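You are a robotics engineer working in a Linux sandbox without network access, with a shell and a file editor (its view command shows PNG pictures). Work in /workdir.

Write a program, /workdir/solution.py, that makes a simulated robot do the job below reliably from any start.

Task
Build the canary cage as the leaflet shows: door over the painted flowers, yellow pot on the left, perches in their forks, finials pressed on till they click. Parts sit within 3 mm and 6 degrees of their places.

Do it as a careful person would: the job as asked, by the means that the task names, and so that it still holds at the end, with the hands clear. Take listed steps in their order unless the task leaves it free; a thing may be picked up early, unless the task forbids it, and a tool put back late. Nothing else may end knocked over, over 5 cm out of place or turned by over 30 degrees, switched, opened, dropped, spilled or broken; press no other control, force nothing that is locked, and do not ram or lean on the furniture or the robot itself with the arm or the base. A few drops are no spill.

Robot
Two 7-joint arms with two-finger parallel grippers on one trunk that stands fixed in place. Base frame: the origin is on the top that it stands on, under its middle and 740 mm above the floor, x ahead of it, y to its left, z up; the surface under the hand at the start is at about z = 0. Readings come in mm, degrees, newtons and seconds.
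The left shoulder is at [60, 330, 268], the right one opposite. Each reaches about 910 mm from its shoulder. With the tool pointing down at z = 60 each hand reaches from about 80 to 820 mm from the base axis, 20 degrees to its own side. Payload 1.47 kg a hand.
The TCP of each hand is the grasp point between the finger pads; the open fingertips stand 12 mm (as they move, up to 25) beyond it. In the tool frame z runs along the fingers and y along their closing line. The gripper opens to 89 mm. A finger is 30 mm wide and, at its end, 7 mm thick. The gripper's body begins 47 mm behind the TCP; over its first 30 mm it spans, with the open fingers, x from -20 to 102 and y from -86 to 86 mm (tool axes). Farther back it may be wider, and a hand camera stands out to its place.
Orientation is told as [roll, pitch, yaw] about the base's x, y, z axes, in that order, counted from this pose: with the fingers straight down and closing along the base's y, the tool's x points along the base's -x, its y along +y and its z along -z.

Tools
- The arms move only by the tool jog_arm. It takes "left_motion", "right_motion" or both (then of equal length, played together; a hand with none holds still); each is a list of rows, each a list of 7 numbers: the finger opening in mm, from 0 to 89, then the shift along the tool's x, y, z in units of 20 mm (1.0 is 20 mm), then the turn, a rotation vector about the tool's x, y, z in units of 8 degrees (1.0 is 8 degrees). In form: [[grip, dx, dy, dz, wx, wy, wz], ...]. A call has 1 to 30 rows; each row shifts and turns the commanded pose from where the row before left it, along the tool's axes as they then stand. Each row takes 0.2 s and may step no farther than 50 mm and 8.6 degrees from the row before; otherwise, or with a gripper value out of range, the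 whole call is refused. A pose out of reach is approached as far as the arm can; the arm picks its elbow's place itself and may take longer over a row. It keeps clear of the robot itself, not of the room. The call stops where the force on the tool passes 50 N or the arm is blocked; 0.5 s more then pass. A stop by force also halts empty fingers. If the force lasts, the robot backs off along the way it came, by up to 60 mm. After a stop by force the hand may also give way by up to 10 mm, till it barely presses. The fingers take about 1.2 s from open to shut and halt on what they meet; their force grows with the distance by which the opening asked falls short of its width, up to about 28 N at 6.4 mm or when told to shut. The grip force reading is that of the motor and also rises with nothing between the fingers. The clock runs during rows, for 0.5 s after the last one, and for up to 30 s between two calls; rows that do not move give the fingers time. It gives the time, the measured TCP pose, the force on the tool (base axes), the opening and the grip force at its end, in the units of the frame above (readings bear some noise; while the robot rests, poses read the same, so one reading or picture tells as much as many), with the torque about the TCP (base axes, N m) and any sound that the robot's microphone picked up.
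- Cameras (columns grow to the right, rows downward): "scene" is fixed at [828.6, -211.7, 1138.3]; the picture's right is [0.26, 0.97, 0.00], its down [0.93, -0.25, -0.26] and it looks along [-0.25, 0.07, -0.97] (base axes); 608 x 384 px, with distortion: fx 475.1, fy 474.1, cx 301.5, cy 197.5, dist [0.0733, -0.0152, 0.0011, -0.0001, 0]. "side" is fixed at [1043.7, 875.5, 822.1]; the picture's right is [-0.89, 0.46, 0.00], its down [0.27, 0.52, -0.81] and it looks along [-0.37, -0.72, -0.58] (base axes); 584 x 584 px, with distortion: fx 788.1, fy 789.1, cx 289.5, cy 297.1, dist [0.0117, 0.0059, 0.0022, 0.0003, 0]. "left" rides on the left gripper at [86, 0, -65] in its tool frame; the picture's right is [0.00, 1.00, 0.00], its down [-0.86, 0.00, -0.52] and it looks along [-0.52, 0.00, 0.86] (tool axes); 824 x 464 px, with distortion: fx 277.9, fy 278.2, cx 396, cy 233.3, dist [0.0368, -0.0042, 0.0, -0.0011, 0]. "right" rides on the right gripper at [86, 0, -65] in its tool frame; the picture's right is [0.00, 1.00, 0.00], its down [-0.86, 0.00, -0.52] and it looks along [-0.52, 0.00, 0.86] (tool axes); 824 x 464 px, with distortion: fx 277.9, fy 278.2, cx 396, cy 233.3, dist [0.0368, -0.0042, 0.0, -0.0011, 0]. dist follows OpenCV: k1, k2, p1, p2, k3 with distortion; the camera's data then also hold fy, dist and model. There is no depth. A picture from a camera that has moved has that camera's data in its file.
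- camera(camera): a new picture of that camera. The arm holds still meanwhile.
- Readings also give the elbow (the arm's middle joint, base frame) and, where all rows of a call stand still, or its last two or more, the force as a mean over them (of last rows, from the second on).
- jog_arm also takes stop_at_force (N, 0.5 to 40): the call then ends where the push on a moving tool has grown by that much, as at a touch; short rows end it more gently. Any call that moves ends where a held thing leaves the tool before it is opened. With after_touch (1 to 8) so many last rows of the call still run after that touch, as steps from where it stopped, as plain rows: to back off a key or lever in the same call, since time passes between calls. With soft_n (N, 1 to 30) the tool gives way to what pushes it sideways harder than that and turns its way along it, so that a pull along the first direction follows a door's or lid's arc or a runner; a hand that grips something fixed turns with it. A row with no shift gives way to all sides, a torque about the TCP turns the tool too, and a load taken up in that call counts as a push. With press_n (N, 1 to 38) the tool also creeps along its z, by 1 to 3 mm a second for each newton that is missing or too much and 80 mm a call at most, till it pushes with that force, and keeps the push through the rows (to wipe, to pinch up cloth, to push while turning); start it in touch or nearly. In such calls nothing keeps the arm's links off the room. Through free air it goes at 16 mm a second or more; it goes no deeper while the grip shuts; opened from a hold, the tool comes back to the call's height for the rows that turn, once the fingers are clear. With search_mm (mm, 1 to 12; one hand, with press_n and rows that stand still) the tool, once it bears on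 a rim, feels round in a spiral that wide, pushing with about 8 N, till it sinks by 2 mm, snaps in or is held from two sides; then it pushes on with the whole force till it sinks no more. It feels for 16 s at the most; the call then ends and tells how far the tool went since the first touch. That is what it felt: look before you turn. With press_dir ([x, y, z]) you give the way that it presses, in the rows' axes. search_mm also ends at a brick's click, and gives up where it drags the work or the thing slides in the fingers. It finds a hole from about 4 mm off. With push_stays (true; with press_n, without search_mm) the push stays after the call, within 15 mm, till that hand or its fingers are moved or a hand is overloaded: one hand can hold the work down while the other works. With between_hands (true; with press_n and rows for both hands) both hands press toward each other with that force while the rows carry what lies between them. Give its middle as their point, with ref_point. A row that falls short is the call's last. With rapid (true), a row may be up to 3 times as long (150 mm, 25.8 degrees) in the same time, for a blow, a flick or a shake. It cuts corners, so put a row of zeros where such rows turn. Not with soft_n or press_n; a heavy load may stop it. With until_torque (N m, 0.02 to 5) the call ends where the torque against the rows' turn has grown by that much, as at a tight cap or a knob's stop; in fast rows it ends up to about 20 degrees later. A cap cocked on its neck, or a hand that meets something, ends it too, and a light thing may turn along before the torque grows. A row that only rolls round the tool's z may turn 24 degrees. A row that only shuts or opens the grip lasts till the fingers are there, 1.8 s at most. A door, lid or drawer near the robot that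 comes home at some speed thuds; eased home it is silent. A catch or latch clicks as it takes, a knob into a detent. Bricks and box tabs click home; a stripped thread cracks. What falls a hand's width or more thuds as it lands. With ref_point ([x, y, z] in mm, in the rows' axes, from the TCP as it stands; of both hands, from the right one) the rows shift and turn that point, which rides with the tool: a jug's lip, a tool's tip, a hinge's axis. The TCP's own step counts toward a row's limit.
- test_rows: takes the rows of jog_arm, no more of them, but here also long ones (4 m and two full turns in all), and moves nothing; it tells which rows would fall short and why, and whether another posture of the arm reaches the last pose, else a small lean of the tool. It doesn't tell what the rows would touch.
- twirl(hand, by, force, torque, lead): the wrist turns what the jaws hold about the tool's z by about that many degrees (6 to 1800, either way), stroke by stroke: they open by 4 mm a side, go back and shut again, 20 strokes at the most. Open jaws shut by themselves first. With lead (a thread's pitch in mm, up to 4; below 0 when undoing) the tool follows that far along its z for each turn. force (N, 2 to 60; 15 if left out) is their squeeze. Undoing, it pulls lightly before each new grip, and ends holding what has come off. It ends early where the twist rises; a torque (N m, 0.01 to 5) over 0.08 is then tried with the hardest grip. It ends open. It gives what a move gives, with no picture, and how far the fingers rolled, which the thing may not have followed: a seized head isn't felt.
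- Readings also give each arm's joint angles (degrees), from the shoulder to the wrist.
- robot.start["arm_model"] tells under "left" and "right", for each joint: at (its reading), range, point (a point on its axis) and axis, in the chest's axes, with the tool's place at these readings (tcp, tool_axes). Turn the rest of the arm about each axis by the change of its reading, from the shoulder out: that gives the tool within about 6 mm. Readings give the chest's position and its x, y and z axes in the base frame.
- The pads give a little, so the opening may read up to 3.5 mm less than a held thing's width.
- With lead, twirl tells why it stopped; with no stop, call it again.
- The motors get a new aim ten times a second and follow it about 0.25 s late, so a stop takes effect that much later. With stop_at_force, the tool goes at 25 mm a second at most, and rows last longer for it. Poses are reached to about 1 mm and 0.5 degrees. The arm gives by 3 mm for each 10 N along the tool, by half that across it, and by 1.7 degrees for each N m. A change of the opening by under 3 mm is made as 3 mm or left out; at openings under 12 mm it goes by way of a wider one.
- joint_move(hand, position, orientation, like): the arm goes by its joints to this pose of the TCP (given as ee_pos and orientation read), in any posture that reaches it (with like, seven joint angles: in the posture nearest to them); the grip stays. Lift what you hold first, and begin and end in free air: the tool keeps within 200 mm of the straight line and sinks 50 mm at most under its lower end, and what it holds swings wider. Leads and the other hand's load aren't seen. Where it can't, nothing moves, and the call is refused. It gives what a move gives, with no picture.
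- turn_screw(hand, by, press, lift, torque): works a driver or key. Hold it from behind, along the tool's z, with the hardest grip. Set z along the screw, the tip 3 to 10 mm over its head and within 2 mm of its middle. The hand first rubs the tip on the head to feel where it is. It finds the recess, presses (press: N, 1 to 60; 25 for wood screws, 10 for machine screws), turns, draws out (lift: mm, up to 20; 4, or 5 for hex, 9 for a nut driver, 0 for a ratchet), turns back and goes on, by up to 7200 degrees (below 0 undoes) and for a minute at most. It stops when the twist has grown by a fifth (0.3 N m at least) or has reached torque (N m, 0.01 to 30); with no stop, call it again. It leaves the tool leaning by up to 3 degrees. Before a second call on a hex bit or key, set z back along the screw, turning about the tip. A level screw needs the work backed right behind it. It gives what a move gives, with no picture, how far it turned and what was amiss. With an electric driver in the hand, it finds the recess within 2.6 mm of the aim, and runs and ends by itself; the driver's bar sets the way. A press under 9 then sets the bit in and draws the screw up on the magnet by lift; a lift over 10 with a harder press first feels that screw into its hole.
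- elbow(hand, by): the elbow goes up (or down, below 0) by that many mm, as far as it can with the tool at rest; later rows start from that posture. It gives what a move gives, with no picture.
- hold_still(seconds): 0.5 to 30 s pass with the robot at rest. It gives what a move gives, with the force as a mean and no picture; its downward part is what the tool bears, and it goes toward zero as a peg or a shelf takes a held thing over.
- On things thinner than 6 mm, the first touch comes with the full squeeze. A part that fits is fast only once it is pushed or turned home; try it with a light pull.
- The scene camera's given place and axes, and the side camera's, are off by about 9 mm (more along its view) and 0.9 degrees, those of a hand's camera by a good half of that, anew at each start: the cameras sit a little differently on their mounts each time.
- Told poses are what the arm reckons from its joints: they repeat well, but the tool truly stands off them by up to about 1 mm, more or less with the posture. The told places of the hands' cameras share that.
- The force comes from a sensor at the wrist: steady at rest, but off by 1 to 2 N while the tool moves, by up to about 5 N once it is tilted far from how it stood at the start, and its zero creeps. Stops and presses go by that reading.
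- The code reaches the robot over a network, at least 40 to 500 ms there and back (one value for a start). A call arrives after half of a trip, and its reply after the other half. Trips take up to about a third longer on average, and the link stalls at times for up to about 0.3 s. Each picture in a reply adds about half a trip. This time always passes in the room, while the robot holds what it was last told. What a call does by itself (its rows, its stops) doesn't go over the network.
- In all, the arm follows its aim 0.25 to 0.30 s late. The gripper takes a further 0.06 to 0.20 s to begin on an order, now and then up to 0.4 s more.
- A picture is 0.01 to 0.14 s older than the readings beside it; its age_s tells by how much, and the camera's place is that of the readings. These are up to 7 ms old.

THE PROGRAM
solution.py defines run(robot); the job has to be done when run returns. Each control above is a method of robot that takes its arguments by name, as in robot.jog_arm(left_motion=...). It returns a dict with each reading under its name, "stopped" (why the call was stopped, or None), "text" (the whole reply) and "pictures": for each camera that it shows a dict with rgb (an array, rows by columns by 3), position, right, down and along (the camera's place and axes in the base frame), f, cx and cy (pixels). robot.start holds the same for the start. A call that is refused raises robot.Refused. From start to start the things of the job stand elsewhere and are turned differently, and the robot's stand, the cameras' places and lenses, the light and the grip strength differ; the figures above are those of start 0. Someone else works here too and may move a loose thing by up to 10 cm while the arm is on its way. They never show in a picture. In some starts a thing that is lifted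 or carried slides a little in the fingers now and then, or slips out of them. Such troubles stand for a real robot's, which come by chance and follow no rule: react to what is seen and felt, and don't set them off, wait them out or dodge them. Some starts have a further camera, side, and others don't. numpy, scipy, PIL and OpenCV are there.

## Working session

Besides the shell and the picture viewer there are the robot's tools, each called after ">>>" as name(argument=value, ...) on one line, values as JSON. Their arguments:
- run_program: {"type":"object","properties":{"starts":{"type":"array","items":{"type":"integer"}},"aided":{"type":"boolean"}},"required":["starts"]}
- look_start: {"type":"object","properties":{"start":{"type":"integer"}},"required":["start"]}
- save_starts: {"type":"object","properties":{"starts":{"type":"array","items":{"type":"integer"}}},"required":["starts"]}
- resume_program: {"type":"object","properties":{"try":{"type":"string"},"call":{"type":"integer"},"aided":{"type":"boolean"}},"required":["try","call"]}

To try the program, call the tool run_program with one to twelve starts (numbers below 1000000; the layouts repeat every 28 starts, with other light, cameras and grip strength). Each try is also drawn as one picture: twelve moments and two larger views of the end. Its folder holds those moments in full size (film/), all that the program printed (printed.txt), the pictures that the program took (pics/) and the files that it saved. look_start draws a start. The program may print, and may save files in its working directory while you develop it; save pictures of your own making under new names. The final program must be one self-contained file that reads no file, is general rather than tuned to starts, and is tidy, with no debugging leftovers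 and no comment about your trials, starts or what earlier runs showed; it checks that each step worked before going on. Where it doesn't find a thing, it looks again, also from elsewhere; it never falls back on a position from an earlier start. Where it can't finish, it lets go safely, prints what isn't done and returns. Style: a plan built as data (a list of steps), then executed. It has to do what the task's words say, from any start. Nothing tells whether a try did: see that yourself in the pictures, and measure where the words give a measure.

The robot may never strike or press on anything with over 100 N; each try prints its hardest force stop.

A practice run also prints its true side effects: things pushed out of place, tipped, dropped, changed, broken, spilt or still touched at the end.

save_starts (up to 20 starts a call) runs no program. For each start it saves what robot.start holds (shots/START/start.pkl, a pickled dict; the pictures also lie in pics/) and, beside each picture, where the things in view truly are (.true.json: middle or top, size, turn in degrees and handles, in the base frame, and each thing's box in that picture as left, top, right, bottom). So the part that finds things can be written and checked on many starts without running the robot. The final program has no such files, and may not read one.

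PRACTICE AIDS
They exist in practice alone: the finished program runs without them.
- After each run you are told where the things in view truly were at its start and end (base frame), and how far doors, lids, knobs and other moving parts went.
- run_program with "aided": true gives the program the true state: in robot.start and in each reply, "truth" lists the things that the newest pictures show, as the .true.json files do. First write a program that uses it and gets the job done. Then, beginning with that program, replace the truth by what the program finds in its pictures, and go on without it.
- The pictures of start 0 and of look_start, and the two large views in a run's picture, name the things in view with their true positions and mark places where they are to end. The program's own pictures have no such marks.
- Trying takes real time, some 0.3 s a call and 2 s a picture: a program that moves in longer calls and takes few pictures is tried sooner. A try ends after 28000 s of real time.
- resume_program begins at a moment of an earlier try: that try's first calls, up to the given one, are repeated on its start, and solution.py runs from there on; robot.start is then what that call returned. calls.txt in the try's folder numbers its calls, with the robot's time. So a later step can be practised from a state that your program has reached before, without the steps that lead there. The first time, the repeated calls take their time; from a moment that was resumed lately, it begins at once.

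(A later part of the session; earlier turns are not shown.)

View /workdir/v/a.png

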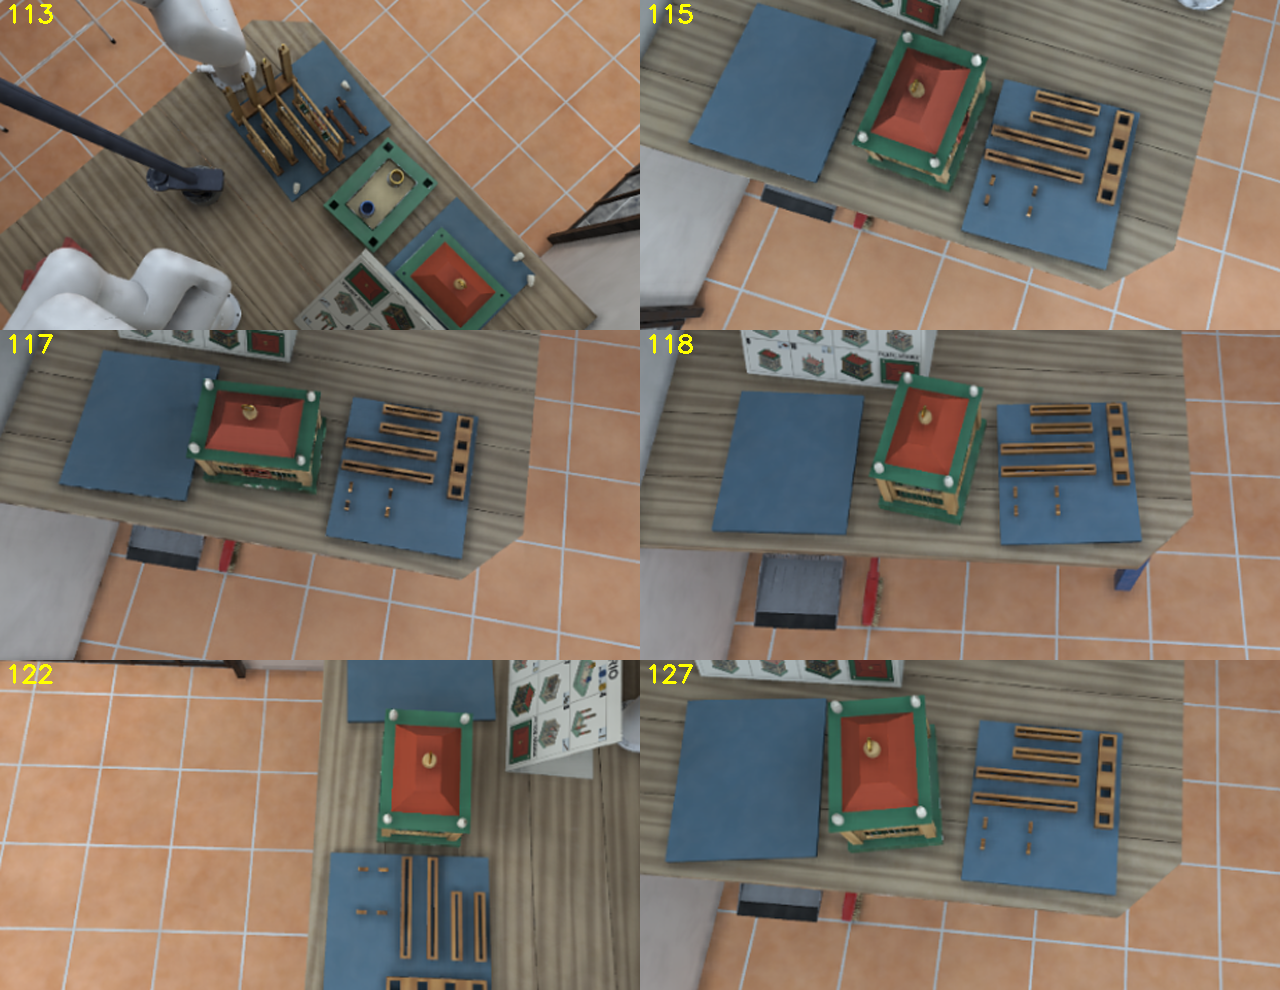

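```bash
cd /workdir && cmp solution.py solution_041.py && echo same && wc -l solution.py && ls -d tries/04* 2>/dev/null; ls; nproc; uptime
```

```text
same
2589 solution.py
build.sh
dev
pics
runs
shots
solution.py
solution_041.py
src
src_034
src_038
src_039
src_041
start0
v
2
 08:12:37 up 1 day,  9:11,  0 users,  load average: 0.00, 0.00, 0.00
```

```bash
cd /workdir && cat src/c_arm.py
```

```text
# ---------------------------------------------------------------------------------------- arms

UPPER_ARM, FOREARM, HAND = (52.5, 0, 293), (-77.5, 0, 342.5), (-76, 0, 246.8)
JOINT_LOW = np.array([-150, -70, -1, 43, -150, 14, -166])
JOINT_HIGH = np.array([150, 100, 1, 162, 150, 150, 166])
SAG = 30.0          # how far a carried part may slide down in the fingers unseen
HOP = np.array([40, 30, 30, 40, 60, 40, 100])      # longest step of each joint in one free move
# Spheres that cover the upper arm and the forearm, each in the frame of its link.
UPPER_SPHERES = np.array([(4, 0, 90, 64), (19, 0, 140, 66), (38, 0, 190, 62), (52, 0, 293, 72)])
FOREARM_SPHERES = np.array([(-40, 0, 70, 66), (-77, 0, 150, 55), (-77, 0, 250, 55), (-77, 0, 342, 68)])


class Kinematics:
    """One arm with its third joint at zero, which keeps the elbow up."""

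    def __init__(self, shoulder):
        self.shoulder = np.array(shoulder, float)

    def links(self, q):
        """Poses of upper arm, forearm and tool."""
        upper = shift(*self.shoulder) @ turn(Z, q[..., 0]) @ turn(Y, q[..., 1]) @ turn(Z, q[..., 2])
        fore = upper @ shift(*UPPER_ARM) @ turn(Y, q[..., 3])
        wrist = fore @ shift(*FOREARM) @ turn(Z, q[..., 4]) @ turn(Y, q[..., 5])
        return upper, fore, wrist @ shift(*HAND) @ turn(Z, q[..., 6] + 180)

    def tool(self, q):
        return self.links(q)[2]

    def joints(self, tools, slack=0.0):
        """Joint angles for tool poses, and whether each is well within reach."""
        one, two = norm(UPPER_ARM), norm(FOREARM)
        lean_one, lean_two = (np.arctan2(link[X], link[Z]) for link in (UPPER_ARM, FOREARM))
        axis = tools[..., :3, Z]
        flange = tools[..., :3, 3] - HAND[Z] * axis - self.shoulder
        forearm = unit(flange * (1, 1, 0))
        for _ in range(14):
            wrist = flange + HAND[X] * unit(forearm - axis * np.sum(forearm * axis, -1)[..., None])
            bend = np.arccos(np.clip((norm(wrist) ** 2 - one ** 2 - two ** 2) / (2 * one * two), -1, 1))
            swing = np.arctan2(wrist[..., Y], wrist[..., X])
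            pitch = (np.arctan2(norm(wrist[..., :2]), wrist[..., Z]) - lean_one
                     - np.arctan2(two * np.sin(bend), one + two * np.cos(bend)))
            elbow = bend + lean_one - lean_two
            out = np.sin(pitch + elbow)
            forearm = 0.2 * forearm + 0.8 * np.stack(
                [out * np.cos(swing), out * np.sin(swing), np.cos(pitch + elbow)], -1)
        fore = turn(Z, np.degrees(swing)) @ turn(Y, np.degrees(pitch + elbow))
        m = np.swapaxes(fore, -1, -2) @ tools @ turn(Z, 180)
        q = np.degrees(np.stack([
            swing, pitch, 0 * swing, elbow, np.arctan2(m[..., 1, 2], m[..., 0, 2]),
            np.arccos(np.clip(m[..., 2, 2], -1, 1)), np.arctan2(m[..., 2, 1], -m[..., 2, 0])], -1))
        reached = norm(self.tool(q)[..., :3, 3] - tools[..., :3, 3]) < 0.5
        return q, reached & np.all((q >= JOINT_LOW - slack) & (q <= JOINT_HIGH + slack), -1)

    def cover(self, q, hand_spheres):
        """Centres and radii of the spheres that cover the arm with its hand."""
        sets = UPPER_SPHERES, FOREARM_SPHERES, hand_spheres
        points = np.concatenate([apply(link, s[:, :3]) for link, s in zip(self.links(q), sets)], -2)
        return points, np.broadcast_to(np.concatenate([s[:, 3] for s in sets]), points.shape[:-1])

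    def clearance(self, q, hand_spheres, solids):
        """Smallest gap between the solids and the arm with its hand, for each row of q."""
        points, radii = self.cover(q, hand_spheres)
        gaps = points[..., Z] - radii
        for solid in solids:
            reach = np.abs(solid.pose[:3, :3]) @ solid.half + 30
            near = np.all(np.abs(points - solid.pose[:3, 3]) < reach + radii[..., None], -1)
            gaps[near] = np.minimum(gaps[near], distance_to([solid], points[near]) - radii[near])
        return gaps.min(-1)

    @staticmethod
    def strain(q):
        """A cost for postures that are stretched, twisted or near a singular wrist."""
        return ((np.maximum(66 - q[..., 3], 0) / 18) ** 2 + (np.maximum(35 - q[..., 5], 0) / 15) ** 2
                + (np.maximum(np.abs(q[..., 6]) - 130, 0) / 45) ** 2 + (q[..., 6] / 400) ** 2)

    def strain_at(self, tools):
        """The strain at each of some tool poses; it is infinite out of reach."""
        q, reached = self.joints(tools, slack=3)
        return np.where(reached, self.strain(q), np.inf)

    def climb(self, q, height):
        """Joint angles that lift the tool to a height, drawing it in where reach runs out."""
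        tool, path = self.tool(q), [q]
        inward = unit((self.shoulder - tool[:3, 3]) * (1, 1, 0))
        while tool[Z, 3] < height - 1:
            draws = np.arange(0, 80, 6.0)[:, None] * inward + (0, 0, min(30, height - tool[Z, 3]))
            options = shift(*draws.T) @ tool
            angles, reached = self.joints(options)
            reached &= np.abs(angles - path[-1]).max(1) < 45
            if not reached.any():
                break
            tool = options[reached.argmax()]
            path.append(angles[reached.argmax()])
        return path

    def fill(self, waypoints):
        """The way through some joint angles, in steps that fit into one row of motion."""
        path = [waypoints[0]]
        for a, b in zip(waypoints, waypoints[1:]):
            tools = self.tool(np.linspace(a, b, 13))
            travel = norm(np.diff(tools[:, :3, 3], axis=0)).max() * 12
            spin = max(norm(as_six(step)[3:]) for step in inv(tools[:-1]) @ tools[1:]) * 12
            count = int(np.ceil(max(travel / 32, spin / 7, np.abs(b - a).max() / 10)))
            path += list(np.linspace(a, b, count + 1)[1:])

    def route(self, start, goal, spheres, solids, sag=0.0, margin=14.0):
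        """A clear way between two postures, as postures going up, across and down; or None."""
        def clear(waypoints, gap, hand=spheres):
            path = self.fill(waypoints)
            dense = np.vstack([path, (path[1:] + path[:-1]) / 2])
            return self.clearance(dense, hand, solids).min() >= gap

        sagging = np.vstack([spheres, spheres + (*(-sag * self.tool(start)[Z, :3]), 0)]) if sag else spheres
        tight = np.minimum(self.clearance(np.array([start, goal]), spheres, solids) - 2, margin)
        lowest = min(self.tool(start)[Z, 3], self.tool(goal)[Z, 3])
        for height in np.arange(lowest, 520, 40):
            up, down = self.climb(start, height), self.climb(goal, height)[::-1]
            if not (clear(up, min(tight[0], 4)) and clear(down, min(tight[1], 4))):
                continue
            drawn_in = (up[-1] + down[0]) / 2
            drawn_in[[1, 3, 4, 5]] = -10, 85, 0, 105
            for across in ([up[-1], down[0]], [up[-1], drawn_in, down[0]]):
                if clear(across, margin, sagging):
                    return up, across, down
        return None


def between(start, goal, step, spin):
    """Poses along the straight way from start to goal, both included."""
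    change = as_six(inv(start) @ goal)
    count = max(1, int(np.ceil(max(norm(change[:3]) / step, norm(change[3:]) / spin))))
    return np.array([start @ nudge(change * i / count) for i in range(count + 1)])


class Link:
    """Makes the calls to the robot and keeps its newest readings."""

    def __init__(self, robot):
        self.robot, self.reading = robot, robot.start
        self.clicked = False        # whether something was heard to click home

    def call(self, control, **arguments):
        try:
            self.reading = getattr(self.robot, control)(**arguments)
        except self.robot.Refused as refusal:
            raise NoWay(f'the robot refused {control}: {refusal}') from None
        self.clicked |= bool(re.search('heard:.*(snap|click)', self.reading['text']))
        return self.reading

    def picture(self, camera):
        return self.robot.camera(camera=camera)['pictures'][camera]

    def report(self, news):
        print(f'{self.reading["time"]:4.0f} s  {news}')


class Arm(Kinematics):
    """One arm of the robot, with its gripper and its camera."""

    def __init__(self, link, side):
        start = link.robot.start
        super().__init__(np.add(start['arm_model'][side]['point'][0], start['chest position']))
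        self.link, self.side = link, side
        self.aim, self.opening = self.pose, 89.0        # as last asked for
        self.correction = np.zeros(CAST.stop)       # of its camera
        self.load, self.held = None, 0.0    # the part in its fingers, and their opening on it
        self.gripped = None                 # the pose in which the fingers took it
        sign = np.sign(self.shoulder[Y])
        self.mirror = np.array([-sign, 1, -sign, 1, -sign, 1, -sign])
        self.parking = from_above(320, 460 * sign, 430, 30 * sign)

    def read(self, name):
        return np.array(self.link.reading[f'{self.side}_{name}'], float)

    @property
    def pose(self):
        pose = shift(*self.read('ee_pos'))
        pose[:3, :3] = Rotation.from_euler('xyz', self.read('orientation'), degrees=True).as_matrix()
        return pose @ DOWN

    @property
    def pads(self):
        """The frame in which a held part may slide: between the pads, with its z as steep as can be."""
        pose = self.pose @ shift(z=16)
        return pose @ turn(Y, np.degrees(np.arctan2(-pose[Z, X], -pose[Z, Z])))

    @property
    def posture(self):
        return self.joints(self.pose)[0]

    @property
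    def width(self):
        return float(self.read('grip_width'))

    @property
    def holding(self):
        return self.width > (2 * self.opening + self.held) / 3

    @property
    def spheres(self):
        if self.load is None:
            return gripper_spheres(self.width)
        return loaded_spheres(self.load.model, self.load.local, self.width)

    def solids(self):
        """The arm as an obstacle for the other one."""
        return [Solid(shift(*centre), np.full(3, 0.9 * radius), True)
                for centre, radius in zip(*self.cover(self.posture, gripper_spheres(self.width)))]

    def look(self):
        self.link.call('hold_still', seconds=0.5)
        return View(self.link.picture(self.side), self.correction, self.pose, self.width)

    def move(self, control, aim, **arguments):
        """Makes a call that moves the arm to a pose; tells whether it was stopped on the way."""
        stopped = self.link.call(control, **arguments)['stopped']
        astray = norm((self.pose - aim)[:3, 3]) > 6
        self.aim = self.pose if stopped or astray or 'press_n' in arguments else aim
        if stopped and re.search('limit|blocked', stopped):
            self.link.report(f'the {self.side} arm {stopped}')
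        if self.load is not None and not self.holding:
            raise Slipped(f'the {self.load.name} slipped out of the {self.side} hand')
        if stopped and not {'stop_at_force', 'press_n'} & set(arguments):
            raise Trouble(f'the {self.side} arm was stopped: {stopped}')
        return bool(stopped)

    def follow(self, poses, **options):
        """Moves through poses, one row of motion for each; tells whether a touch ended that."""
        for first in range(0, len(poses), 30):
            way = np.array([self.aim, *poses[first:first + 30]])
            rows = [[self.opening, *(as_six(step) / (20, 20, 20, 8, 8, 8)).tolist()]
                    for step in inv(way[:-1]) @ way[1:]]
            if self.move('jog_arm', way[-1], **{f'{self.side}_motion': rows}, **options):
                return True
        return False

    def glide(self, goal, step=25.0, guard=None):
        """Goes straight to a pose.  With a guard (N), a touch ends the move and True is returned."""
        poses = between(self.aim, goal, step, 5.0)[1:]
        if not self.joints(poses, slack=7)[1].all():
            raise NoWay(f'the {self.side} arm does not reach that far')
        return self.follow(poses, **({'stop_at_force': guard} if guard else {}))

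    def carry(self, pose, step=25.0, guard=None):
        """Like glide, but to a pose of the part in the fingers."""
        return self.glide(pose @ inv(self.load.local), step, guard)

    def rise(self, height):
        self.follow(self.tool(self.fill(self.climb(self.posture, height))[1:]))

    def above(self, tool, rise):
        """The pose over another from which the hand comes down to that."""
        posture, reached = self.joints(tool, slack=3)
        return self.tool(self.climb(posture, tool[Z, 3] + rise)[-1]) if reached else tool

    def grip(self, opening):
        opening = float(np.clip(opening, 0, 89))
        if opening != self.opening:
            self.opening = opening
            self.follow([self.aim] * 3)

    def swing(self, posture):
        """Goes to a posture by the joints, through free air."""
        pose = self.tool(posture)
        angles = Rotation.from_matrix((pose @ DOWN)[:3, :3]).as_euler('xyz', degrees=True)
        self.move('joint_move', pose, hand=self.side, position=pose[:3, 3].tolist(),
                  orientation=angles.tolist(), like=(posture * self.mirror).tolist())

    def travel(self, goal, solids):
        """Goes to a pose by a clear way."""
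        posture, reached = self.joints(goal, slack=3)
        ways = (self.route(self.posture, posture, self.spheres, solids, sag)
                for sag in ((0,) if self.load is None else (SAG, 0)))
        way = reached and next(filter(None, ways), None)
        if not way:
            raise NoWay(f'the {self.side} arm has no clear way')
        up, across, down = way
        self.follow(self.tool(self.fill(up)[1:]))
        for a, b in zip(across, across[1:]):
            hops = int(np.ceil(np.max(np.abs(b - a) / HOP)))
            for hop in np.linspace(a, b, hops + 1)[1:]:
                self.swing(hop)
        self.follow(self.tool(self.fill(down)[1:]))
```

```bash
cd /workdir && ls runs | tail -15; d=$(ls -d runs/041*113*); echo $d; cat $d/printed.txt; wc -l $d/calls.txt; tail -60 $d/calls.txt | cut -c1-330
```

```text
038_start98
039_start114
039_start116
039_start121
039_start124
039_start130
039_start133
040_start29
040_start57
041_start113
041_start115
041_start117
041_start118
041_start122
041_start127
runs/041_start113
  11 s  arms out of the view
  11 s  base and kit found
  93 s  cameras calibrated
 100 s  front of the base found
 114 s  kit board surveyed
 147 s  mat surveyed
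 220 s  leaflet clear of the work
 261 s  setback: the fingers met something on the way to the finial 3
 300 s  setback: the fingers met something on the way to the finial 4
 474 s  loose finials made safe
 474 s  base within reach
 529 s  tray fitted
 588 s  yellow pot fitted
 638 s  blue pot fitted
 648 s  setback: the robot refused joint_move: it found no way there; nothing moved
 729 s  setback: the robot refused joint_move: it found no way there; nothing moved
 776 s  setback: the robot refused joint_move: it found no way there; nothing moved
 825 s  setback: the robot refused joint_move: it found no way there; nothing moved
 873 s  setback: the robot refused joint_move: it found no way there; nothing moved
 921 s  setback: the robot refused joint_move: it found no way there; nothing moved
 968 s  setback: the robot refused joint_move: it found no way there; nothing moved
1016 s  setback: the robot refused joint_move: it found no way there; nothing moved
1065 s  setback: the robot refused joint_move: it found no way there; nothing moved
1112 s  setback: the robot refused joint_move: it found no way there; nothing moved
Stopped: the robot refused joint_move: it found no way there; nothing moved.  Not done: post fitted, post fitted, post fitted, post fitted, back panel fitted, end panel fitted, end panel fitted, door panel fitted, perch fitted, perch fitted, roof fitted, finials found, finial put on, finial pressed home, finial put on, finial pressed home, finial put on, finial pressed home, finial put on, finial pressed home, hands clear
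524 runs/041_start113/calls.txt
465 939.5 s joint_move
466 940.7 s hold_still
467 940.9 s camera
468 962.4 s joint_move
469 964.0 s joint_move
470 966.4 s joint_move
471 968.0 s joint_move
472 971.8 s joint_move
473 974.1 s joint_move
474 976.5 s joint_move
475 978.8 s joint_move
476 979.9 s hold_still
477 980.1 s camera
478 982.8 s joint_move
479 985.3 s joint_move
480 986.5 s hold_still
481 986.6 s camera
482 988.3 s joint_move
483 989.5 s hold_still
484 989.6 s camera
485 1010.1 s joint_move
486 1011.6 s joint_move
487 1013.9 s joint_move
488 1016.3 s joint_move
489 1019.3 s joint_move
490 1021.7 s joint_move
491 1024.0 s joint_move
492 1026.4 s joint_move
493 1027.5 s hold_still
494 1027.7 s camera
495 1030.3 s joint_move
496 1032.9 s joint_move
497 1034.1 s hold_still
498 1034.2 s camera
499 1035.9 s joint_move
500 1037.1 s hold_still
501 1037.3 s camera
502 1058.5 s joint_move
503 1060.1 s joint_move
504 1062.5 s joint_move
505 1064.8 s joint_move
506 1067.9 s joint_move
507 1070.2 s joint_move
508 1072.6 s joint_move
509 1075.0 s joint_move
510 1076.1 s hold_still
511 1076.2 s camera
512 1078.9 s joint_move
513 1081.5 s joint_move
514 1082.7 s hold_still
515 1082.8 s camera
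516 1084.5 s joint_move
517 1085.7 s hold_still
518 1085.8 s camera
519 1106.1 s joint_move
520 1107.6 s joint_move
521 1110.0 s joint_move
522 1111.5 s joint_move
523 1114.1 s joint_move
524 1116.4 s joint_move
```

```bash
cd /workdir && cat src/f_work.py
```

```text
# ------------------------------------------------------------------------------------ building

GRAZE = 3.0             # N, at which a part is taken to have met a rim
BUMP = 4.5              # N, at which a part is taken to have run into something
TOUCH = 6.0             # N, at which other guarded moves end
SLIDES = (1, 1, 1, 1, 1, 1), (2, 1, 6, 1, 5, 1), (8, 1, 10, 2, 25, 2)      # multiples of a part's play
LEEWAY = 44.0           # mm by which the leaflet may be moved
PRESSES = 24.0, 38.0, 38.0, 38.0        # N, tried in turn on a finial
# Places at which an opening is felt for, round the one at which it was seen.
FEELERS = 1.4 * np.array([(0, 0), (0, 1), (0, -1), (1, 0), (-1, 0), (1, 1), (1, -1), (-1, 1),
                          (-1, -1), (0, 2), (0, -2), (2, 0), (-2, 0)])
ACROSS = 0.95 * np.array([0, 1, -1, 2, -2, 3, -3, 4, -4])       # likewise across a groove


class Builder(Room):
    """Takes the parts and fits them into the cage."""

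    def measure_cage(self, views):
        """Measures the base again; tells whether it may still be where it was."""
        found = self.measure(self.base, views, (3, 3, 0.7, 0.2, 0.2, 1), [self.base.pose])
        if found.count <= 40:
            return True
        if found.support > SEEN:
            self.base.pose = found.pose
        return found.support > SEEN - 0.08 and displacement(self.base.model, found.pose, self.base.pose) < 3

    def measure_load(self, arm, view):
        """Measures how the part sits in the fingers: as they took it, unless it has clearly slid."""
        part, before = arm.load, arm.pose @ arm.gripped
        sheet = part.model.sheet
        model, slides, least = (sheet, SLIDES[:1], 6) if sheet else (part.model, SLIDES, 20)
        best, *others = [
            fit([view], model, before, self.screens(part), np.multiply(part.model.play, slide), arm.pads)
            for slide in slides]
        slid = False
        for found in others:
            needed = max(best.support + 0.05 + 3 / (best.count + 1), SEEN + 0.03)
            if found.support > needed and found.count > 0.8 * best.count:
                best, slid = found, True
        if best.support > SEEN - part.model.faint - 0.08 and best.count > least:
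            part.pose = nearest_twin(part.model, best.pose, before)
            arm.gripped = part.local if slid else arm.gripped

    def look_across(self, arm, watcher, by_cage):
        """Lets the free hand look at the face of a held panel, which tells how far that has slid.

        With `by_cage`, the cage in the same picture makes up for how the two arms disagree.
        """
        part, model, pads, views = arm.load, arm.load.model, arm.pads, []
        part.pose = arm.pose @ arm.gripped
        x, z, pivot = grid(range(-72, 73, 4), range(-20, 29, 4), range(-90, 91, 3)).T
        holds = pads @ shift(x, 0, z) @ turn(Y, pivot) @ inv(pads) @ part.pose
        points = apply(part.pose, model.marks[0][2])
        for view in self.tour(watcher, points, (270, 330, 400), 3, [part], 20, 35, part.pose[:3, Y]):
            views, seen = self.masked(part, [view]), np.eye(4)
            if by_cage:
                cage = self.measure(self.base, [view], (2, 2, 1.5, 0.3, 0.3, 0.5), [self.base.pose])
                if cage.support > SEEN and cage.count > 150:
                    seen = cage.pose @ inv(self.base.pose)
            starts = (part.pose, 2), (part.pose, 7), (holds[likeness(views, model, holds).argmax()], 4)
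            found = best_of(views, model, [
                fit([view], model, seen @ pose, self.screens(part), (d, 1, d, 0.6, d, 0.6), seen @ pads)
                for pose, d in starts])
            if found.support > SEEN + 0.03 and found.count > 60:
                slide = as_six(inv(seen @ pads) @ found.pose @ inv(part.pose) @ pads)
                part.pose = pads @ nudge(slide * (1, 0, 1, 0, 1, 0)) @ inv(pads) @ part.pose
                arm.gripped = part.local
                return
        if views:
            raise Trouble(f'it is not to be seen how the {part.name} sits in the fingers')

    def look_again(self, arm, part, hold, least=SEEN):
        """Measures a part that the open hand is near; gives the tool's pose for gripping it."""
        sway = 200 / part.model.size
        if part.holder is self.board:
            spread, frame = IN_RACK, part.pose
        else:
            spread, frame = (3, 3, 3, sway, sway, sway) if self.waiting else (3, 3, 0.7, 0.5, 0.5, sway), None
        found = fit([arm.look()], part.model, part.pose, self.screens(part), spread, frame)
        if found.support < least - part.model.faint:
            raise Trouble(f'the {part.name} is not where it was')
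        part.pose = nearest_twin(part.model, found.pose, part.pose)
        return part.pose @ hold

    def seize(self, part, leg):
        """Grips a part, looking at it again from close by and with the fingers round it."""
        arm, grasp = leg.arm, leg.grasp
        hold = inv(part.pose) @ leg.source @ grasp.tool
        arm.grip(min(grasp.opening, arm.opening))
        self.move(arm, part.pose @ hold @ shift(z=-BACK_OFF))
        arm.grip(grasp.opening)
        tool = self.look_again(arm, part, hold)
        arm.glide(tool @ shift(z=-BACK_OFF))
        try:
            if not grasp.steady:
                arm.glide(tool @ shift(z=-22), 5, TOUCH)
                tool = self.look_again(arm, part, hold)
                arm.glide(tool @ shift(z=-22))
            if arm.glide(tool @ shift(z=-9), 5, TOUCH) or arm.glide(tool, 2, TOUCH):
                if norm((tool - arm.pose)[:3, 3]) > 3:
                    raise Trouble(f'the fingers met something on the way to the {part.name}')
                arm.glide(arm.pose @ shift(z=-2))
            off = inv(arm.pose) @ self.look_again(arm, part, hold, SEEN - 0.06)
            if norm(off[:3, 3]) > 5:
                raise Trouble(f'the {part.name} has moved')
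            arm.grip(grasp.width - 8)
            if abs(arm.width - grasp.width) > min(3, grasp.width / 2):
                raise Trouble(f'the fingers did not get hold of the {part.name}')
        except Trouble:
            arm.grip(grasp.opening)
            arm.glide(tool @ shift(z=-BACK_OFF))
            raise
        leg.source = arm.pose @ shift(off[X, 3], 0, off[Z, 3]) @ inv(grasp.tool)
        part.put(leg.source, arm)
        arm.load, arm.held, arm.gripped = part, arm.width, part.local

    def take(self, part, leg):
        """Grips a part and lifts it; a panel that leans on something is first tipped clear of that."""
        self.seize(part, leg)
        normal = part.pose[:3, Y] * np.sign(part.pose[Z, Y])
        if part.model.sheet and 0.12 < normal[Z] < 0.9:
            skin = apply(part.pose, part.model.skin)
            foot, axis = shift(*skin[skin[:, Z].argmin()]), unit(np.cross((0, 0, 1), normal))
            tipped = foot @ nudge(np.r_[0, 0, 0, 6 * axis]) @ inv(foot) @ part.pose
            with suppress(NoWay):
                leg.arm.carry(shift(z=3) @ tipped, 3, TOUCH)
        leg.arm.glide(shift(z=part.model.lift) @ leg.arm.aim, 8)

    def hand_over(self, part, leg):
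        """Holds a part out in mid air, where the other hand takes it with a better grasp."""
        giver = leg.arm
        self.move(giver, leg.goal @ inv(part.local))
        with self.held_out(giver) as taker:
            for _ in range(3):
                if part.model.sheet:
                    self.look_across(giver, taker, False)
                else:
                    self.measure_load(giver, giver.look())
                leg.relay.source = part.pose
                with suppress(Trouble):
                    self.seize(part, leg.relay)
                if taker.load is part or not giver.holding:
                    break
            if taker.load is not part:
                raise Trouble(f'the {taker.side} hand could not take the {part.name} over')
            self.waiting, giver.load, leg.relay.source = taker, None, None
            giver.grip(leg.grasp.opening)
            giver.glide(giver.aim @ shift(z=-BACK_OFF), 8)

    def let_go(self, arm, opening):
        """Opens the fingers and draws them back."""
        arm.load.put(arm.load.pose)
        arm.load = None
        arm.grip(opening)
        with suppress(NoWay):
            arm.glide(arm.aim @ shift(z=-BACK_OFF), 12)

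    def aim(self, arm, seat, goal):
        """Brings the part over its seat, by pictures that show both; False if that went amiss."""
        part = arm.load

        def over():
            return shift(z=seat.hover) @ nearest_twin(part.model, seat.pose, goal)

        def seen():
            view = arm.look()
            self.measure_load(arm, view)
            return not seat.final or self.measure_cage([view])

        asides = shift(*np.dot(seat.asides, unit((goal @ inv(part.local))[:3, :2].T * (1, 1, 0))).T)
        strains = arm.strain_at(asides @ over() @ inv(part.local)) + np.arange(len(asides)) / 2
        aside = asides[strains.argmin()] if np.isfinite(strains).any() else np.eye(4)
        self.move(arm, arm.above(aside @ over() @ inv(part.local), SAG))
        if part.model.sheet:
            if not seen():
                return False
            with self.held_out(arm) as watcher:
                self.look_across(arm, watcher, seat.final)
        for _ in range(3):
            if arm.carry(aside @ over(), 5, BUMP):
                arm.rise(arm.pose[Z, 3] + 20)
                seen()
                return False
            if not seen():
                return False
            if displacement(part.model, aside @ over(), part.pose) < 4:
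                break
        return not arm.carry(over(), 5, BUMP)

    def enter(self, arm, seat, goal):
        """Feels for the opening of a seat; gives the goal that the part went toward, or None."""
        for offset in FEELERS @ levelled(goal)[:3, :2].T:
            home = shift(*offset) @ goal
            if arm.carry(shift(z=seat.depth + 4) @ home, 5, TOUCH):
                break
            arm.carry(shift(z=max(seat.depth - 10, seat.short - 2)) @ home, 1.2, GRAZE)
            if height_over(arm.load, goal) < seat.entered:
                return home
        return None

    def thread(self, arm, seat, goal):
        """Starts a panel in its grooves; gives the goal that it then goes toward, or None.

        It goes in aslant, one corner after the other.  Each corner first feels across its post well
        toward the bottom of the groove, so that it can't slip down outside of that; the post that
        already holds the first one has play enough to give way.  Then the panel sways on its way
        down, so that an end which rides on the lip of a groove drops into that.
        """
        length = 2 * arm.load.model.solids[0].half[X]

        def held(frame, along, first, second):
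            """The panel's pose for an offset along it and the y and z of its corners."""
            (y, z), (yaw, pitch) = np.add(first, second) / 2, np.degrees(np.subtract(first, second) / length)
            slant = shift(along, y, seat.depth + z) @ turn(Z, yaw) @ turn(Y, -pitch)
            return frame @ slant @ inv(frame) @ goal

        def goes_in(above, below):
            if arm.carry(above, 4, TOUCH):
                return False
            free = arm.read('contact_force')[Z]
            return not arm.carry(below, 1.0, GRAZE) and arm.read('contact_force')[Z] < free + GRAZE / 2

        frame = min(goal @ HALF_TURN, key=lambda frame: arm.strain_at(
            held(frame, 0, (0, 4), (0, 16)) @ inv(arm.load.local)))
        for start, y in grid((-0.6, -2.2, -3.8), ACROSS):
            if goes_in(held(frame, start, (y, 4), (y, 16)), held(frame, start, (y, -6), (y, 6))):
                break
        else:
            return None
        for ahead, side in grid((1.5, 3.1), ACROSS) + (start, y):
            if goes_in(held(frame, ahead, (y, -6), (side, 4)), held(frame, ahead, (y, -6), (side, -6))):
                home = held(frame, (start + ahead) / 2, (y, -seat.depth), (side, -seat.depth))
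                arm.carry(shift(z=seat.depth - 8) @ home)
                sway = 2.5 * np.sin(np.linspace(0, 2 * np.pi, 15))[:, None] * frame[:3, Y]
                way = shift(*sway[:, :2].T, seat.depth - np.linspace(12, 68, 15)) @ home
                return None if arm.follow(way @ inv(arm.load.local), stop_at_force=TOUCH) else home
        return None

    def lower(self, arm, seat):
        """Lowers the part onto its seat; tells whether it went in."""
        part = arm.load
        home = goal = nearest_twin(part.model, seat.pose, part.pose)
        self.link.clicked = False
        if seat.depth:
            home = (self.thread if seat.grooved else self.enter)(arm, seat, goal)
            if home is None:
                return False
        if height_over(part, goal) > seat.short + 9:
            arm.carry(shift(z=seat.short + 6) @ home, 4, TOUCH if seat.grooved else 2 * TOUCH)
        if height_over(part, goal) > seat.short + 1:
            arm.carry(shift(z=seat.short - 2) @ home, 1.5, TOUCH)
        if seat.depth and not seat.grooved:
            self.measure_load(arm, arm.look())
        return not seat.depth or height_over(part, goal) < min(seat.short + 5, seat.entered)

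    def press(self, seat):
        """Presses a finial home with the shut fingertips, till it clicks."""
        finial = min(self.fitted('finial'), key=lambda part: norm((part.pose - seat.pose)[:3, 3]))
        forces = list(PRESSES)
        for arm, tool in plan_pushes(self.arms, seat.pose, self.obstacles(finial))[:8]:
            arm.grip(0)
            try:
                self.move(arm, shift(z=20) @ tool)
            except NoWay:
                continue
            arm.glide(shift(z=-5) @ tool, 2, TOUCH)
            # Under load the arm gives outward as well as upward, so it has to push a little inward.
            way = unit(0.3 * unit((arm.shoulder - tool[:3, 3]) * (1, 1, 0)) - (0, 0, 1))
            arm.follow([arm.aim] * 12, press_n=forces.pop(0), press_dir=(way @ tool[:3, :3]).tolist())
            arm.glide(shift(*-45 * way) @ arm.aim, 8)
            if self.link.clicked:
                return
            if not forces:
                break
        raise Trouble('a finial does not click')

    def put(self, part, leg):
        """Carries the part to its seat, fits it there and lets go."""
        arm, seat = leg.arm, leg.seat
        for _ in range(4):
            if not self.aim(arm, seat, nearest_twin(part.model, seat.pose, leg.goal)):
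                self.find_again(self.base)
                continue
            above = arm.aim
            if self.lower(arm, seat):
                part.pose = nearest_twin(part.model, seat.pose, part.pose)
                return self.let_go(arm, leg.grasp.opening)
            arm.glide(above, 8)
        raise Trouble(f'the {part.name} does not go in')

    def sits_right(self, part, seat, views):
        """Whether the pictures show a part at its place in the cage; if so, it rides on the base."""
        if not self.measure_cage(views):
            self.find_again(self.base)
            return False
        goal = nearest_twin(part.model, seat.pose, part.pose)
        found = fit(views, part.model, goal, self.screens(part), (2, 2, 1.5, 2, 2, 2))
        middles = apply(np.array([goal, found.pose]), part.model.middle[None])[:, 0]
        right = (found.support > SEEN - part.model.faint and norm(middles[0] - middles[1]) < 2.5
                 and norm(as_six(inv(goal) @ nearest_twin(part.model, found.pose, goal))[3:]) < 4)
        part.put(goal if right else part.pose, self.base if right else None)
        return right

    def verify(self, part, seat):
        """Looks at a part's place from two sides."""
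        middle = apply(seat.pose, part.model.middle[None])
        reach = max(170, 1.1 * part.model.size) * np.array([1, 1.3, 1.6])
        views = list(self.tour(self.nearest_arm(middle[0]), middle, reach, 2, [part]))
        return bool(views) and self.sits_right(part, seat, views)

    def set_down(self, arm):
        """Lowers what a hand holds onto a bare place, and lets go."""
        part = arm.load
        with suppress(Slipped):
            for spot in apply(self.board.pose, np.array(REST_SPOTS)):
                with suppress(NoWay):
                    self.move(arm, shift(*(spot - part.middle)[:2], 2 * BASE_TOP - part.bottom) @ arm.pose)
                    break
            arm.glide(shift(z=-part.bottom) @ arm.aim, 4, GRAZE)
        self.let_go(arm, arm.held + 14)

    def recover(self, part, leg):
        """Gets the hand free after a mishap: a part that it still holds goes back where it was."""
        arm = leg.arm
        if arm.load is not None and arm.holding and leg.source is not None:
            back = Seat(self.board, inv(self.board.pose) @ leg.source,
                        part.model.lift - 16, part.model.lift + 5, final=False)
            with suppress(Trouble):
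                self.put(part, Leg(arm, leg.grasp, part.pose, back, leg.source, 0.0))
        if arm.load is not None:
            if arm.holding:
                self.set_down(arm)
            else:
                self.let_go(arm, leg.grasp.opening)
            part.lose()
            arm.rise(300)

    def stand_down(self):
        """Sets down whatever a hand holds, and takes the hands away."""
        for arm in self.arms:
            with suppress(Trouble):
                if arm.load is not None:
                    self.set_down(arm)
            with suppress(Trouble):
                self.park(arm)

    def fitted(self, kind):
        return [part for name, part in self.parts.items()
                if name.startswith(kind) and part.holder is self.base]

    def spare(self, kind):
        return [part for name, part in self.parts.items()
                if name.startswith(kind) and part.holder is not self.base]

    def effort(self, part, seat, solids=None):
        solids = self.obstacles(part) if solids is None else solids
        leg = part.known and plan_leg(self.arms, part, seat, self.board, solids)
        return leg.cost if leg else np.inf

    def choose(self, kind, seat):
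        """Of the parts of a kind that are still to be fitted, the one that is easiest to bring."""
        spare = self.spare(kind)
        if len(spare) == 1:
            return spare[0]
        return min(spare, key=lambda part: (self.effort(part, seat), part.known))

    def way_for_base(self, panels):
        """The short slide of the base, if any, after which the panels are easiest to fit."""
        base, start = self.base, self.base.pose
        tall = self.fence + self.parts['leaflet'].solids()

        def effort(way):
            base.pose = shift(*way) @ start
            efforts = [min(self.effort(part, seat, tall) for part in self.spare(kind))
                       for kind, seat in panels]
            base.pose = start
            return max(efforts) + norm(way) / 50

        if effort(np.zeros(3)) < 2 * LEG_COST:
            return np.zeros(3)
        inward = unit((self.nearest_arm(base.middle).shoulder - base.middle) * (1, 1, 0))
        ways = [length * turn(Z, angle)[:3, :3] @ inward for length, angle in grid((25, 42), (0, -30, 30))]
        others, skin = self.obstacles(base), apply(start, base.model.skin)
        free = [way for way in ways if distance_to(others, skin + way).min() > 8]
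        return min([np.zeros(3), *free], key=effort)

    def roll_out(self, part):
        """Rolls a part that the fingers can't get round away from what it lies against."""
        arm, tool, way = plan_roll(self.arms, part, self.obstacles(part))
        arm.grip(ROLL_OPENING)
        self.move(arm, shift(z=30) @ tool)
        tool = self.look_again(arm, part, inv(part.pose) @ tool)
        arm.glide(shift(z=8) @ tool, 5, TOUCH)
        arm.glide(shift(z=-5) @ tool, 1.5, GRAZE)
        path = between(arm.aim, shift(*way) @ arm.aim, 3, 5)
        arm.follow([arm.aim] * 3 + list(path), press_n=TOUCH, press_dir=(-tool[Z, :3]).tolist())
        arm.glide(shift(z=30) @ arm.aim, 5)
        part.pose = shift(*way) @ part.pose

    def draw_base_near(self, panels):
        """Slides the base a little toward the robot if the hands can't reach over its far side."""
        base, arm, way = self.base, self.nearest_arm(self.base.middle), self.way_for_base(panels)
        goal, grasps = shift(*way) @ base.pose, base.model.grasps
        for _ in range(3):
            way = (goal - base.pose)[:3, 3] * (1, 1, 0)
            if norm(way) < 8:
                return
            costs = stances(arm, base.model, base.pose, grasps, 0, self.obstacles(base))[:, 0]
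            costs -= [3 * unit(way) @ unit(base.pose[:3, :3] @ grasp.tool[:3, 3]) for grasp in grasps]
            grasp = grasps[costs.argmin()]
            with suppress(Trouble):
                self.take(base, Leg(arm, grasp, base.pose, None, goal, 0.0))
                arm.glide(shift(*way) @ arm.aim, 3, 4 * TOUCH)
            if arm.load is base:
                self.let_go(arm, grasp.opening)
            self.find_again(base)

    def clear_leaflet(self):
        """Pushes the leaflet back a little if it has toppled onto the base or the roof."""
        leaflet = self.parts['leaflet']
        start = leaflet.middle
        under = np.vstack([apply(part.pose, part.model.skin) for part in (self.base, self.parts['roof'])])
        for _ in range(3):
            edge, depth = overhang(leaflet, under)
            length = min(depth + 10, LEEWAY - norm(leaflet.middle - start))
            if length < 6:
                break
            way, outward = -length * edge[:3, X], 20 * edge[:3, X]
            arm, tool = plan_shove(self.arms, leaflet, edge, way, self.obstacles(leaflet))
            arm.grip(0)
            self.move(arm, shift(*outward) @ tool)
            arm.glide(shift(*way) @ tool, 3, 2 * TOUCH)
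            arm.glide(shift(*outward) @ tool, 12)
            self.find_leaflet([self.scene()])
        if overhang(leaflet, under)[1] > 12:
            raise Trouble('the leaflet lies over the work')

    def secure(self, names):
        """Sets aside what lies on the brink of the mat, from where a jog could send it off the table."""
        for part in sorted((self.parts[name] for name in names), key=lambda part: -part.middle[X]):
            inside = -distance_to([box(*MAT_SIZE, -99, 99).moved(self.mat.pose)], part.middle)
            if inside < 7 and part.bottom > MAT_TOP - 4:
                self.locate(part)
                solids = self.obstacles(part)
                stops = [stop for spot in REST_SPOTS
                         for stop in rest_seats(part.model, self.board, spot, solids)]
                leg = stops and plan_leg(self.arms, part, stops[0], self.board, solids)
                if leg:
                    try:
                        self.take(part, leg)
                        self.put(part, leg)
                    except Trouble as trouble:
                        self.link.report(f'setback: {trouble}')
                        self.recover(part, leg)
                    self.locate(part)

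    def fit_part(self, kind, seat):
        """Brings one part to its seat, setting it down on the way where it needs another grasp."""
        part, guesses, trouble = self.choose(kind, seat), [], None
        for _ in range(10):
            leg = None
            try:
                if part.holder is not self.board or guesses:
                    self.locate(part, [*guesses, seat.pose])
                    if displacement(part.model, seat.pose, part.pose) < 6 and self.verify(part, seat):
                        return
                guesses = [part.pose]
                leg = plan_leg(self.arms, part, seat, self.board, self.obstacles(part))
                if leg is None:
                    other = self.choose(kind, seat)
                    if np.isfinite(self.effort(other, seat)):
                        part, guesses = other, []
                    elif part.holder is None:
                        self.roll_out(part)
                    else:
                        raise Trouble(f'no grasp brings the {part.name} to its place')
                    continue
                self.take(part, leg)
                while leg.relay:
                    self.hand_over(part, leg)
                    leg = leg.relay
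                self.put(part, leg)
                if leg.seat.final and (self.sits_right(part, seat, [leg.arm.look()])
                                       or self.verify(part, seat)):
                    return
            except Lost:
                raise
            except Trouble as error:
                trouble = error
                self.link.report(f'setback: {trouble}')
                if leg is not None:
                    self.recover(part, leg)
                if leg is not None and part.holder is self.board:
                    self.find_again(self.board)
        raise trouble or Trouble(f'the {kind} does not sit right')


def height_over(part, goal):
    """How far the part is above its goal, where that is most."""
    points = part.model.spheres[:, :3]
    return (apply(nearest_twin(part.model, part.pose, goal), points) - apply(goal, points))[:, Z].max()


def displacement(model, pose, other):
    """How far the farthest point of a part is moved from one pose to the other."""
    points = model.spheres[:, :3]
    return norm(apply(pose, points) - apply(nearest_twin(model, other, pose), points)).max()


# ------------------------------------------------------------------------------------- the job

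def make_plan(builder):
    """The job as a list of steps: what each brings about, its action and the action's arguments."""
    def seat(*details):
        return Seat(builder.base, *details)

    def fit_step(kind, place):
        return f'{kind} fitted', builder.fit_part, (kind, place)

    def finial_steps(socket):
        place = seat(shift(*socket, ROOF_TOP + 1.5), 10.5, 25, 5)
        return [('finial put on', builder.fit_part, ('finial', place)),
                ('finial pressed home', builder.press, (place,))]

    panels = [(kind, seat(flat(x, y, BASE_TOP, yaw), 141, 168, 0, ((-30, 0), (0, 25), (0, -25)), True))
              for kind, x, y, yaw in (('back panel', 0, 70, 180), ('end panel', -105, 0, 90),
                                      ('end panel', 105, 0, 90), ('door panel', 0, -70, 0))]
    return [
        ('arms out of the view', builder.raise_arms, ()),
        ('base and kit found', builder.find_big_things, ()),
        ('cameras calibrated', builder.calibrate_cameras, ()),
        ('front of the base found', builder.find_front, ()),
        ('kit board surveyed', builder.survey, (builder.board, ['yellow pot', 'blue pot'])),
        ('mat surveyed', builder.survey, (builder.mat, ['roof', 'tray', *FINIALS])),
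        ('leaflet clear of the work', builder.clear_leaflet, ()),
        ('loose finials made safe', builder.secure, (FINIALS,)),
        ('base within reach', builder.draw_base_near, (panels,)),
        fit_step('tray', seat(shift(z=24), 10, 25, 6.5)),
        fit_step('yellow pot', seat(shift(-55, 0, TRAY_FLOOR), 9, 24)),
        fit_step('blue pot', seat(shift(55, 0, TRAY_FLOOR), 9, 24)),
        *[fit_step('post', seat(flat(*SOCKETS[i], 10, 90 * i), 24, 38)) for i in range(4)],
        *[fit_step(*panel) for panel in panels],
        *[fit_step('perch', seat(flat(x, 0, 109, 90) @ turn(Y, -90), 8, 88)) for x in (-44, 44)],
        fit_step('roof', seat(shift(z=POST_TOP), 19, 34, 0, ((0, 70), (0, -70)))),
        ('finials found', builder.survey, (builder.mat, FINIALS)),
        *[step for socket in SOCKETS for step in finial_steps(socket)],
        ('hands clear', builder.park, builder.arms),
    ]


def run(robot):
    builder = Builder(robot)
    plan = make_plan(builder)
    for index, (outcome, action, arguments) in enumerate(plan):
        try:
            action(*arguments)
        except Trouble as trouble:
            builder.stand_down()
            print(f'Stopped: {trouble}.  Not done:', ', '.join(step[0] for step in plan[index:]))
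            return
        builder.link.report(outcome)
    print('The cage is built.')
```

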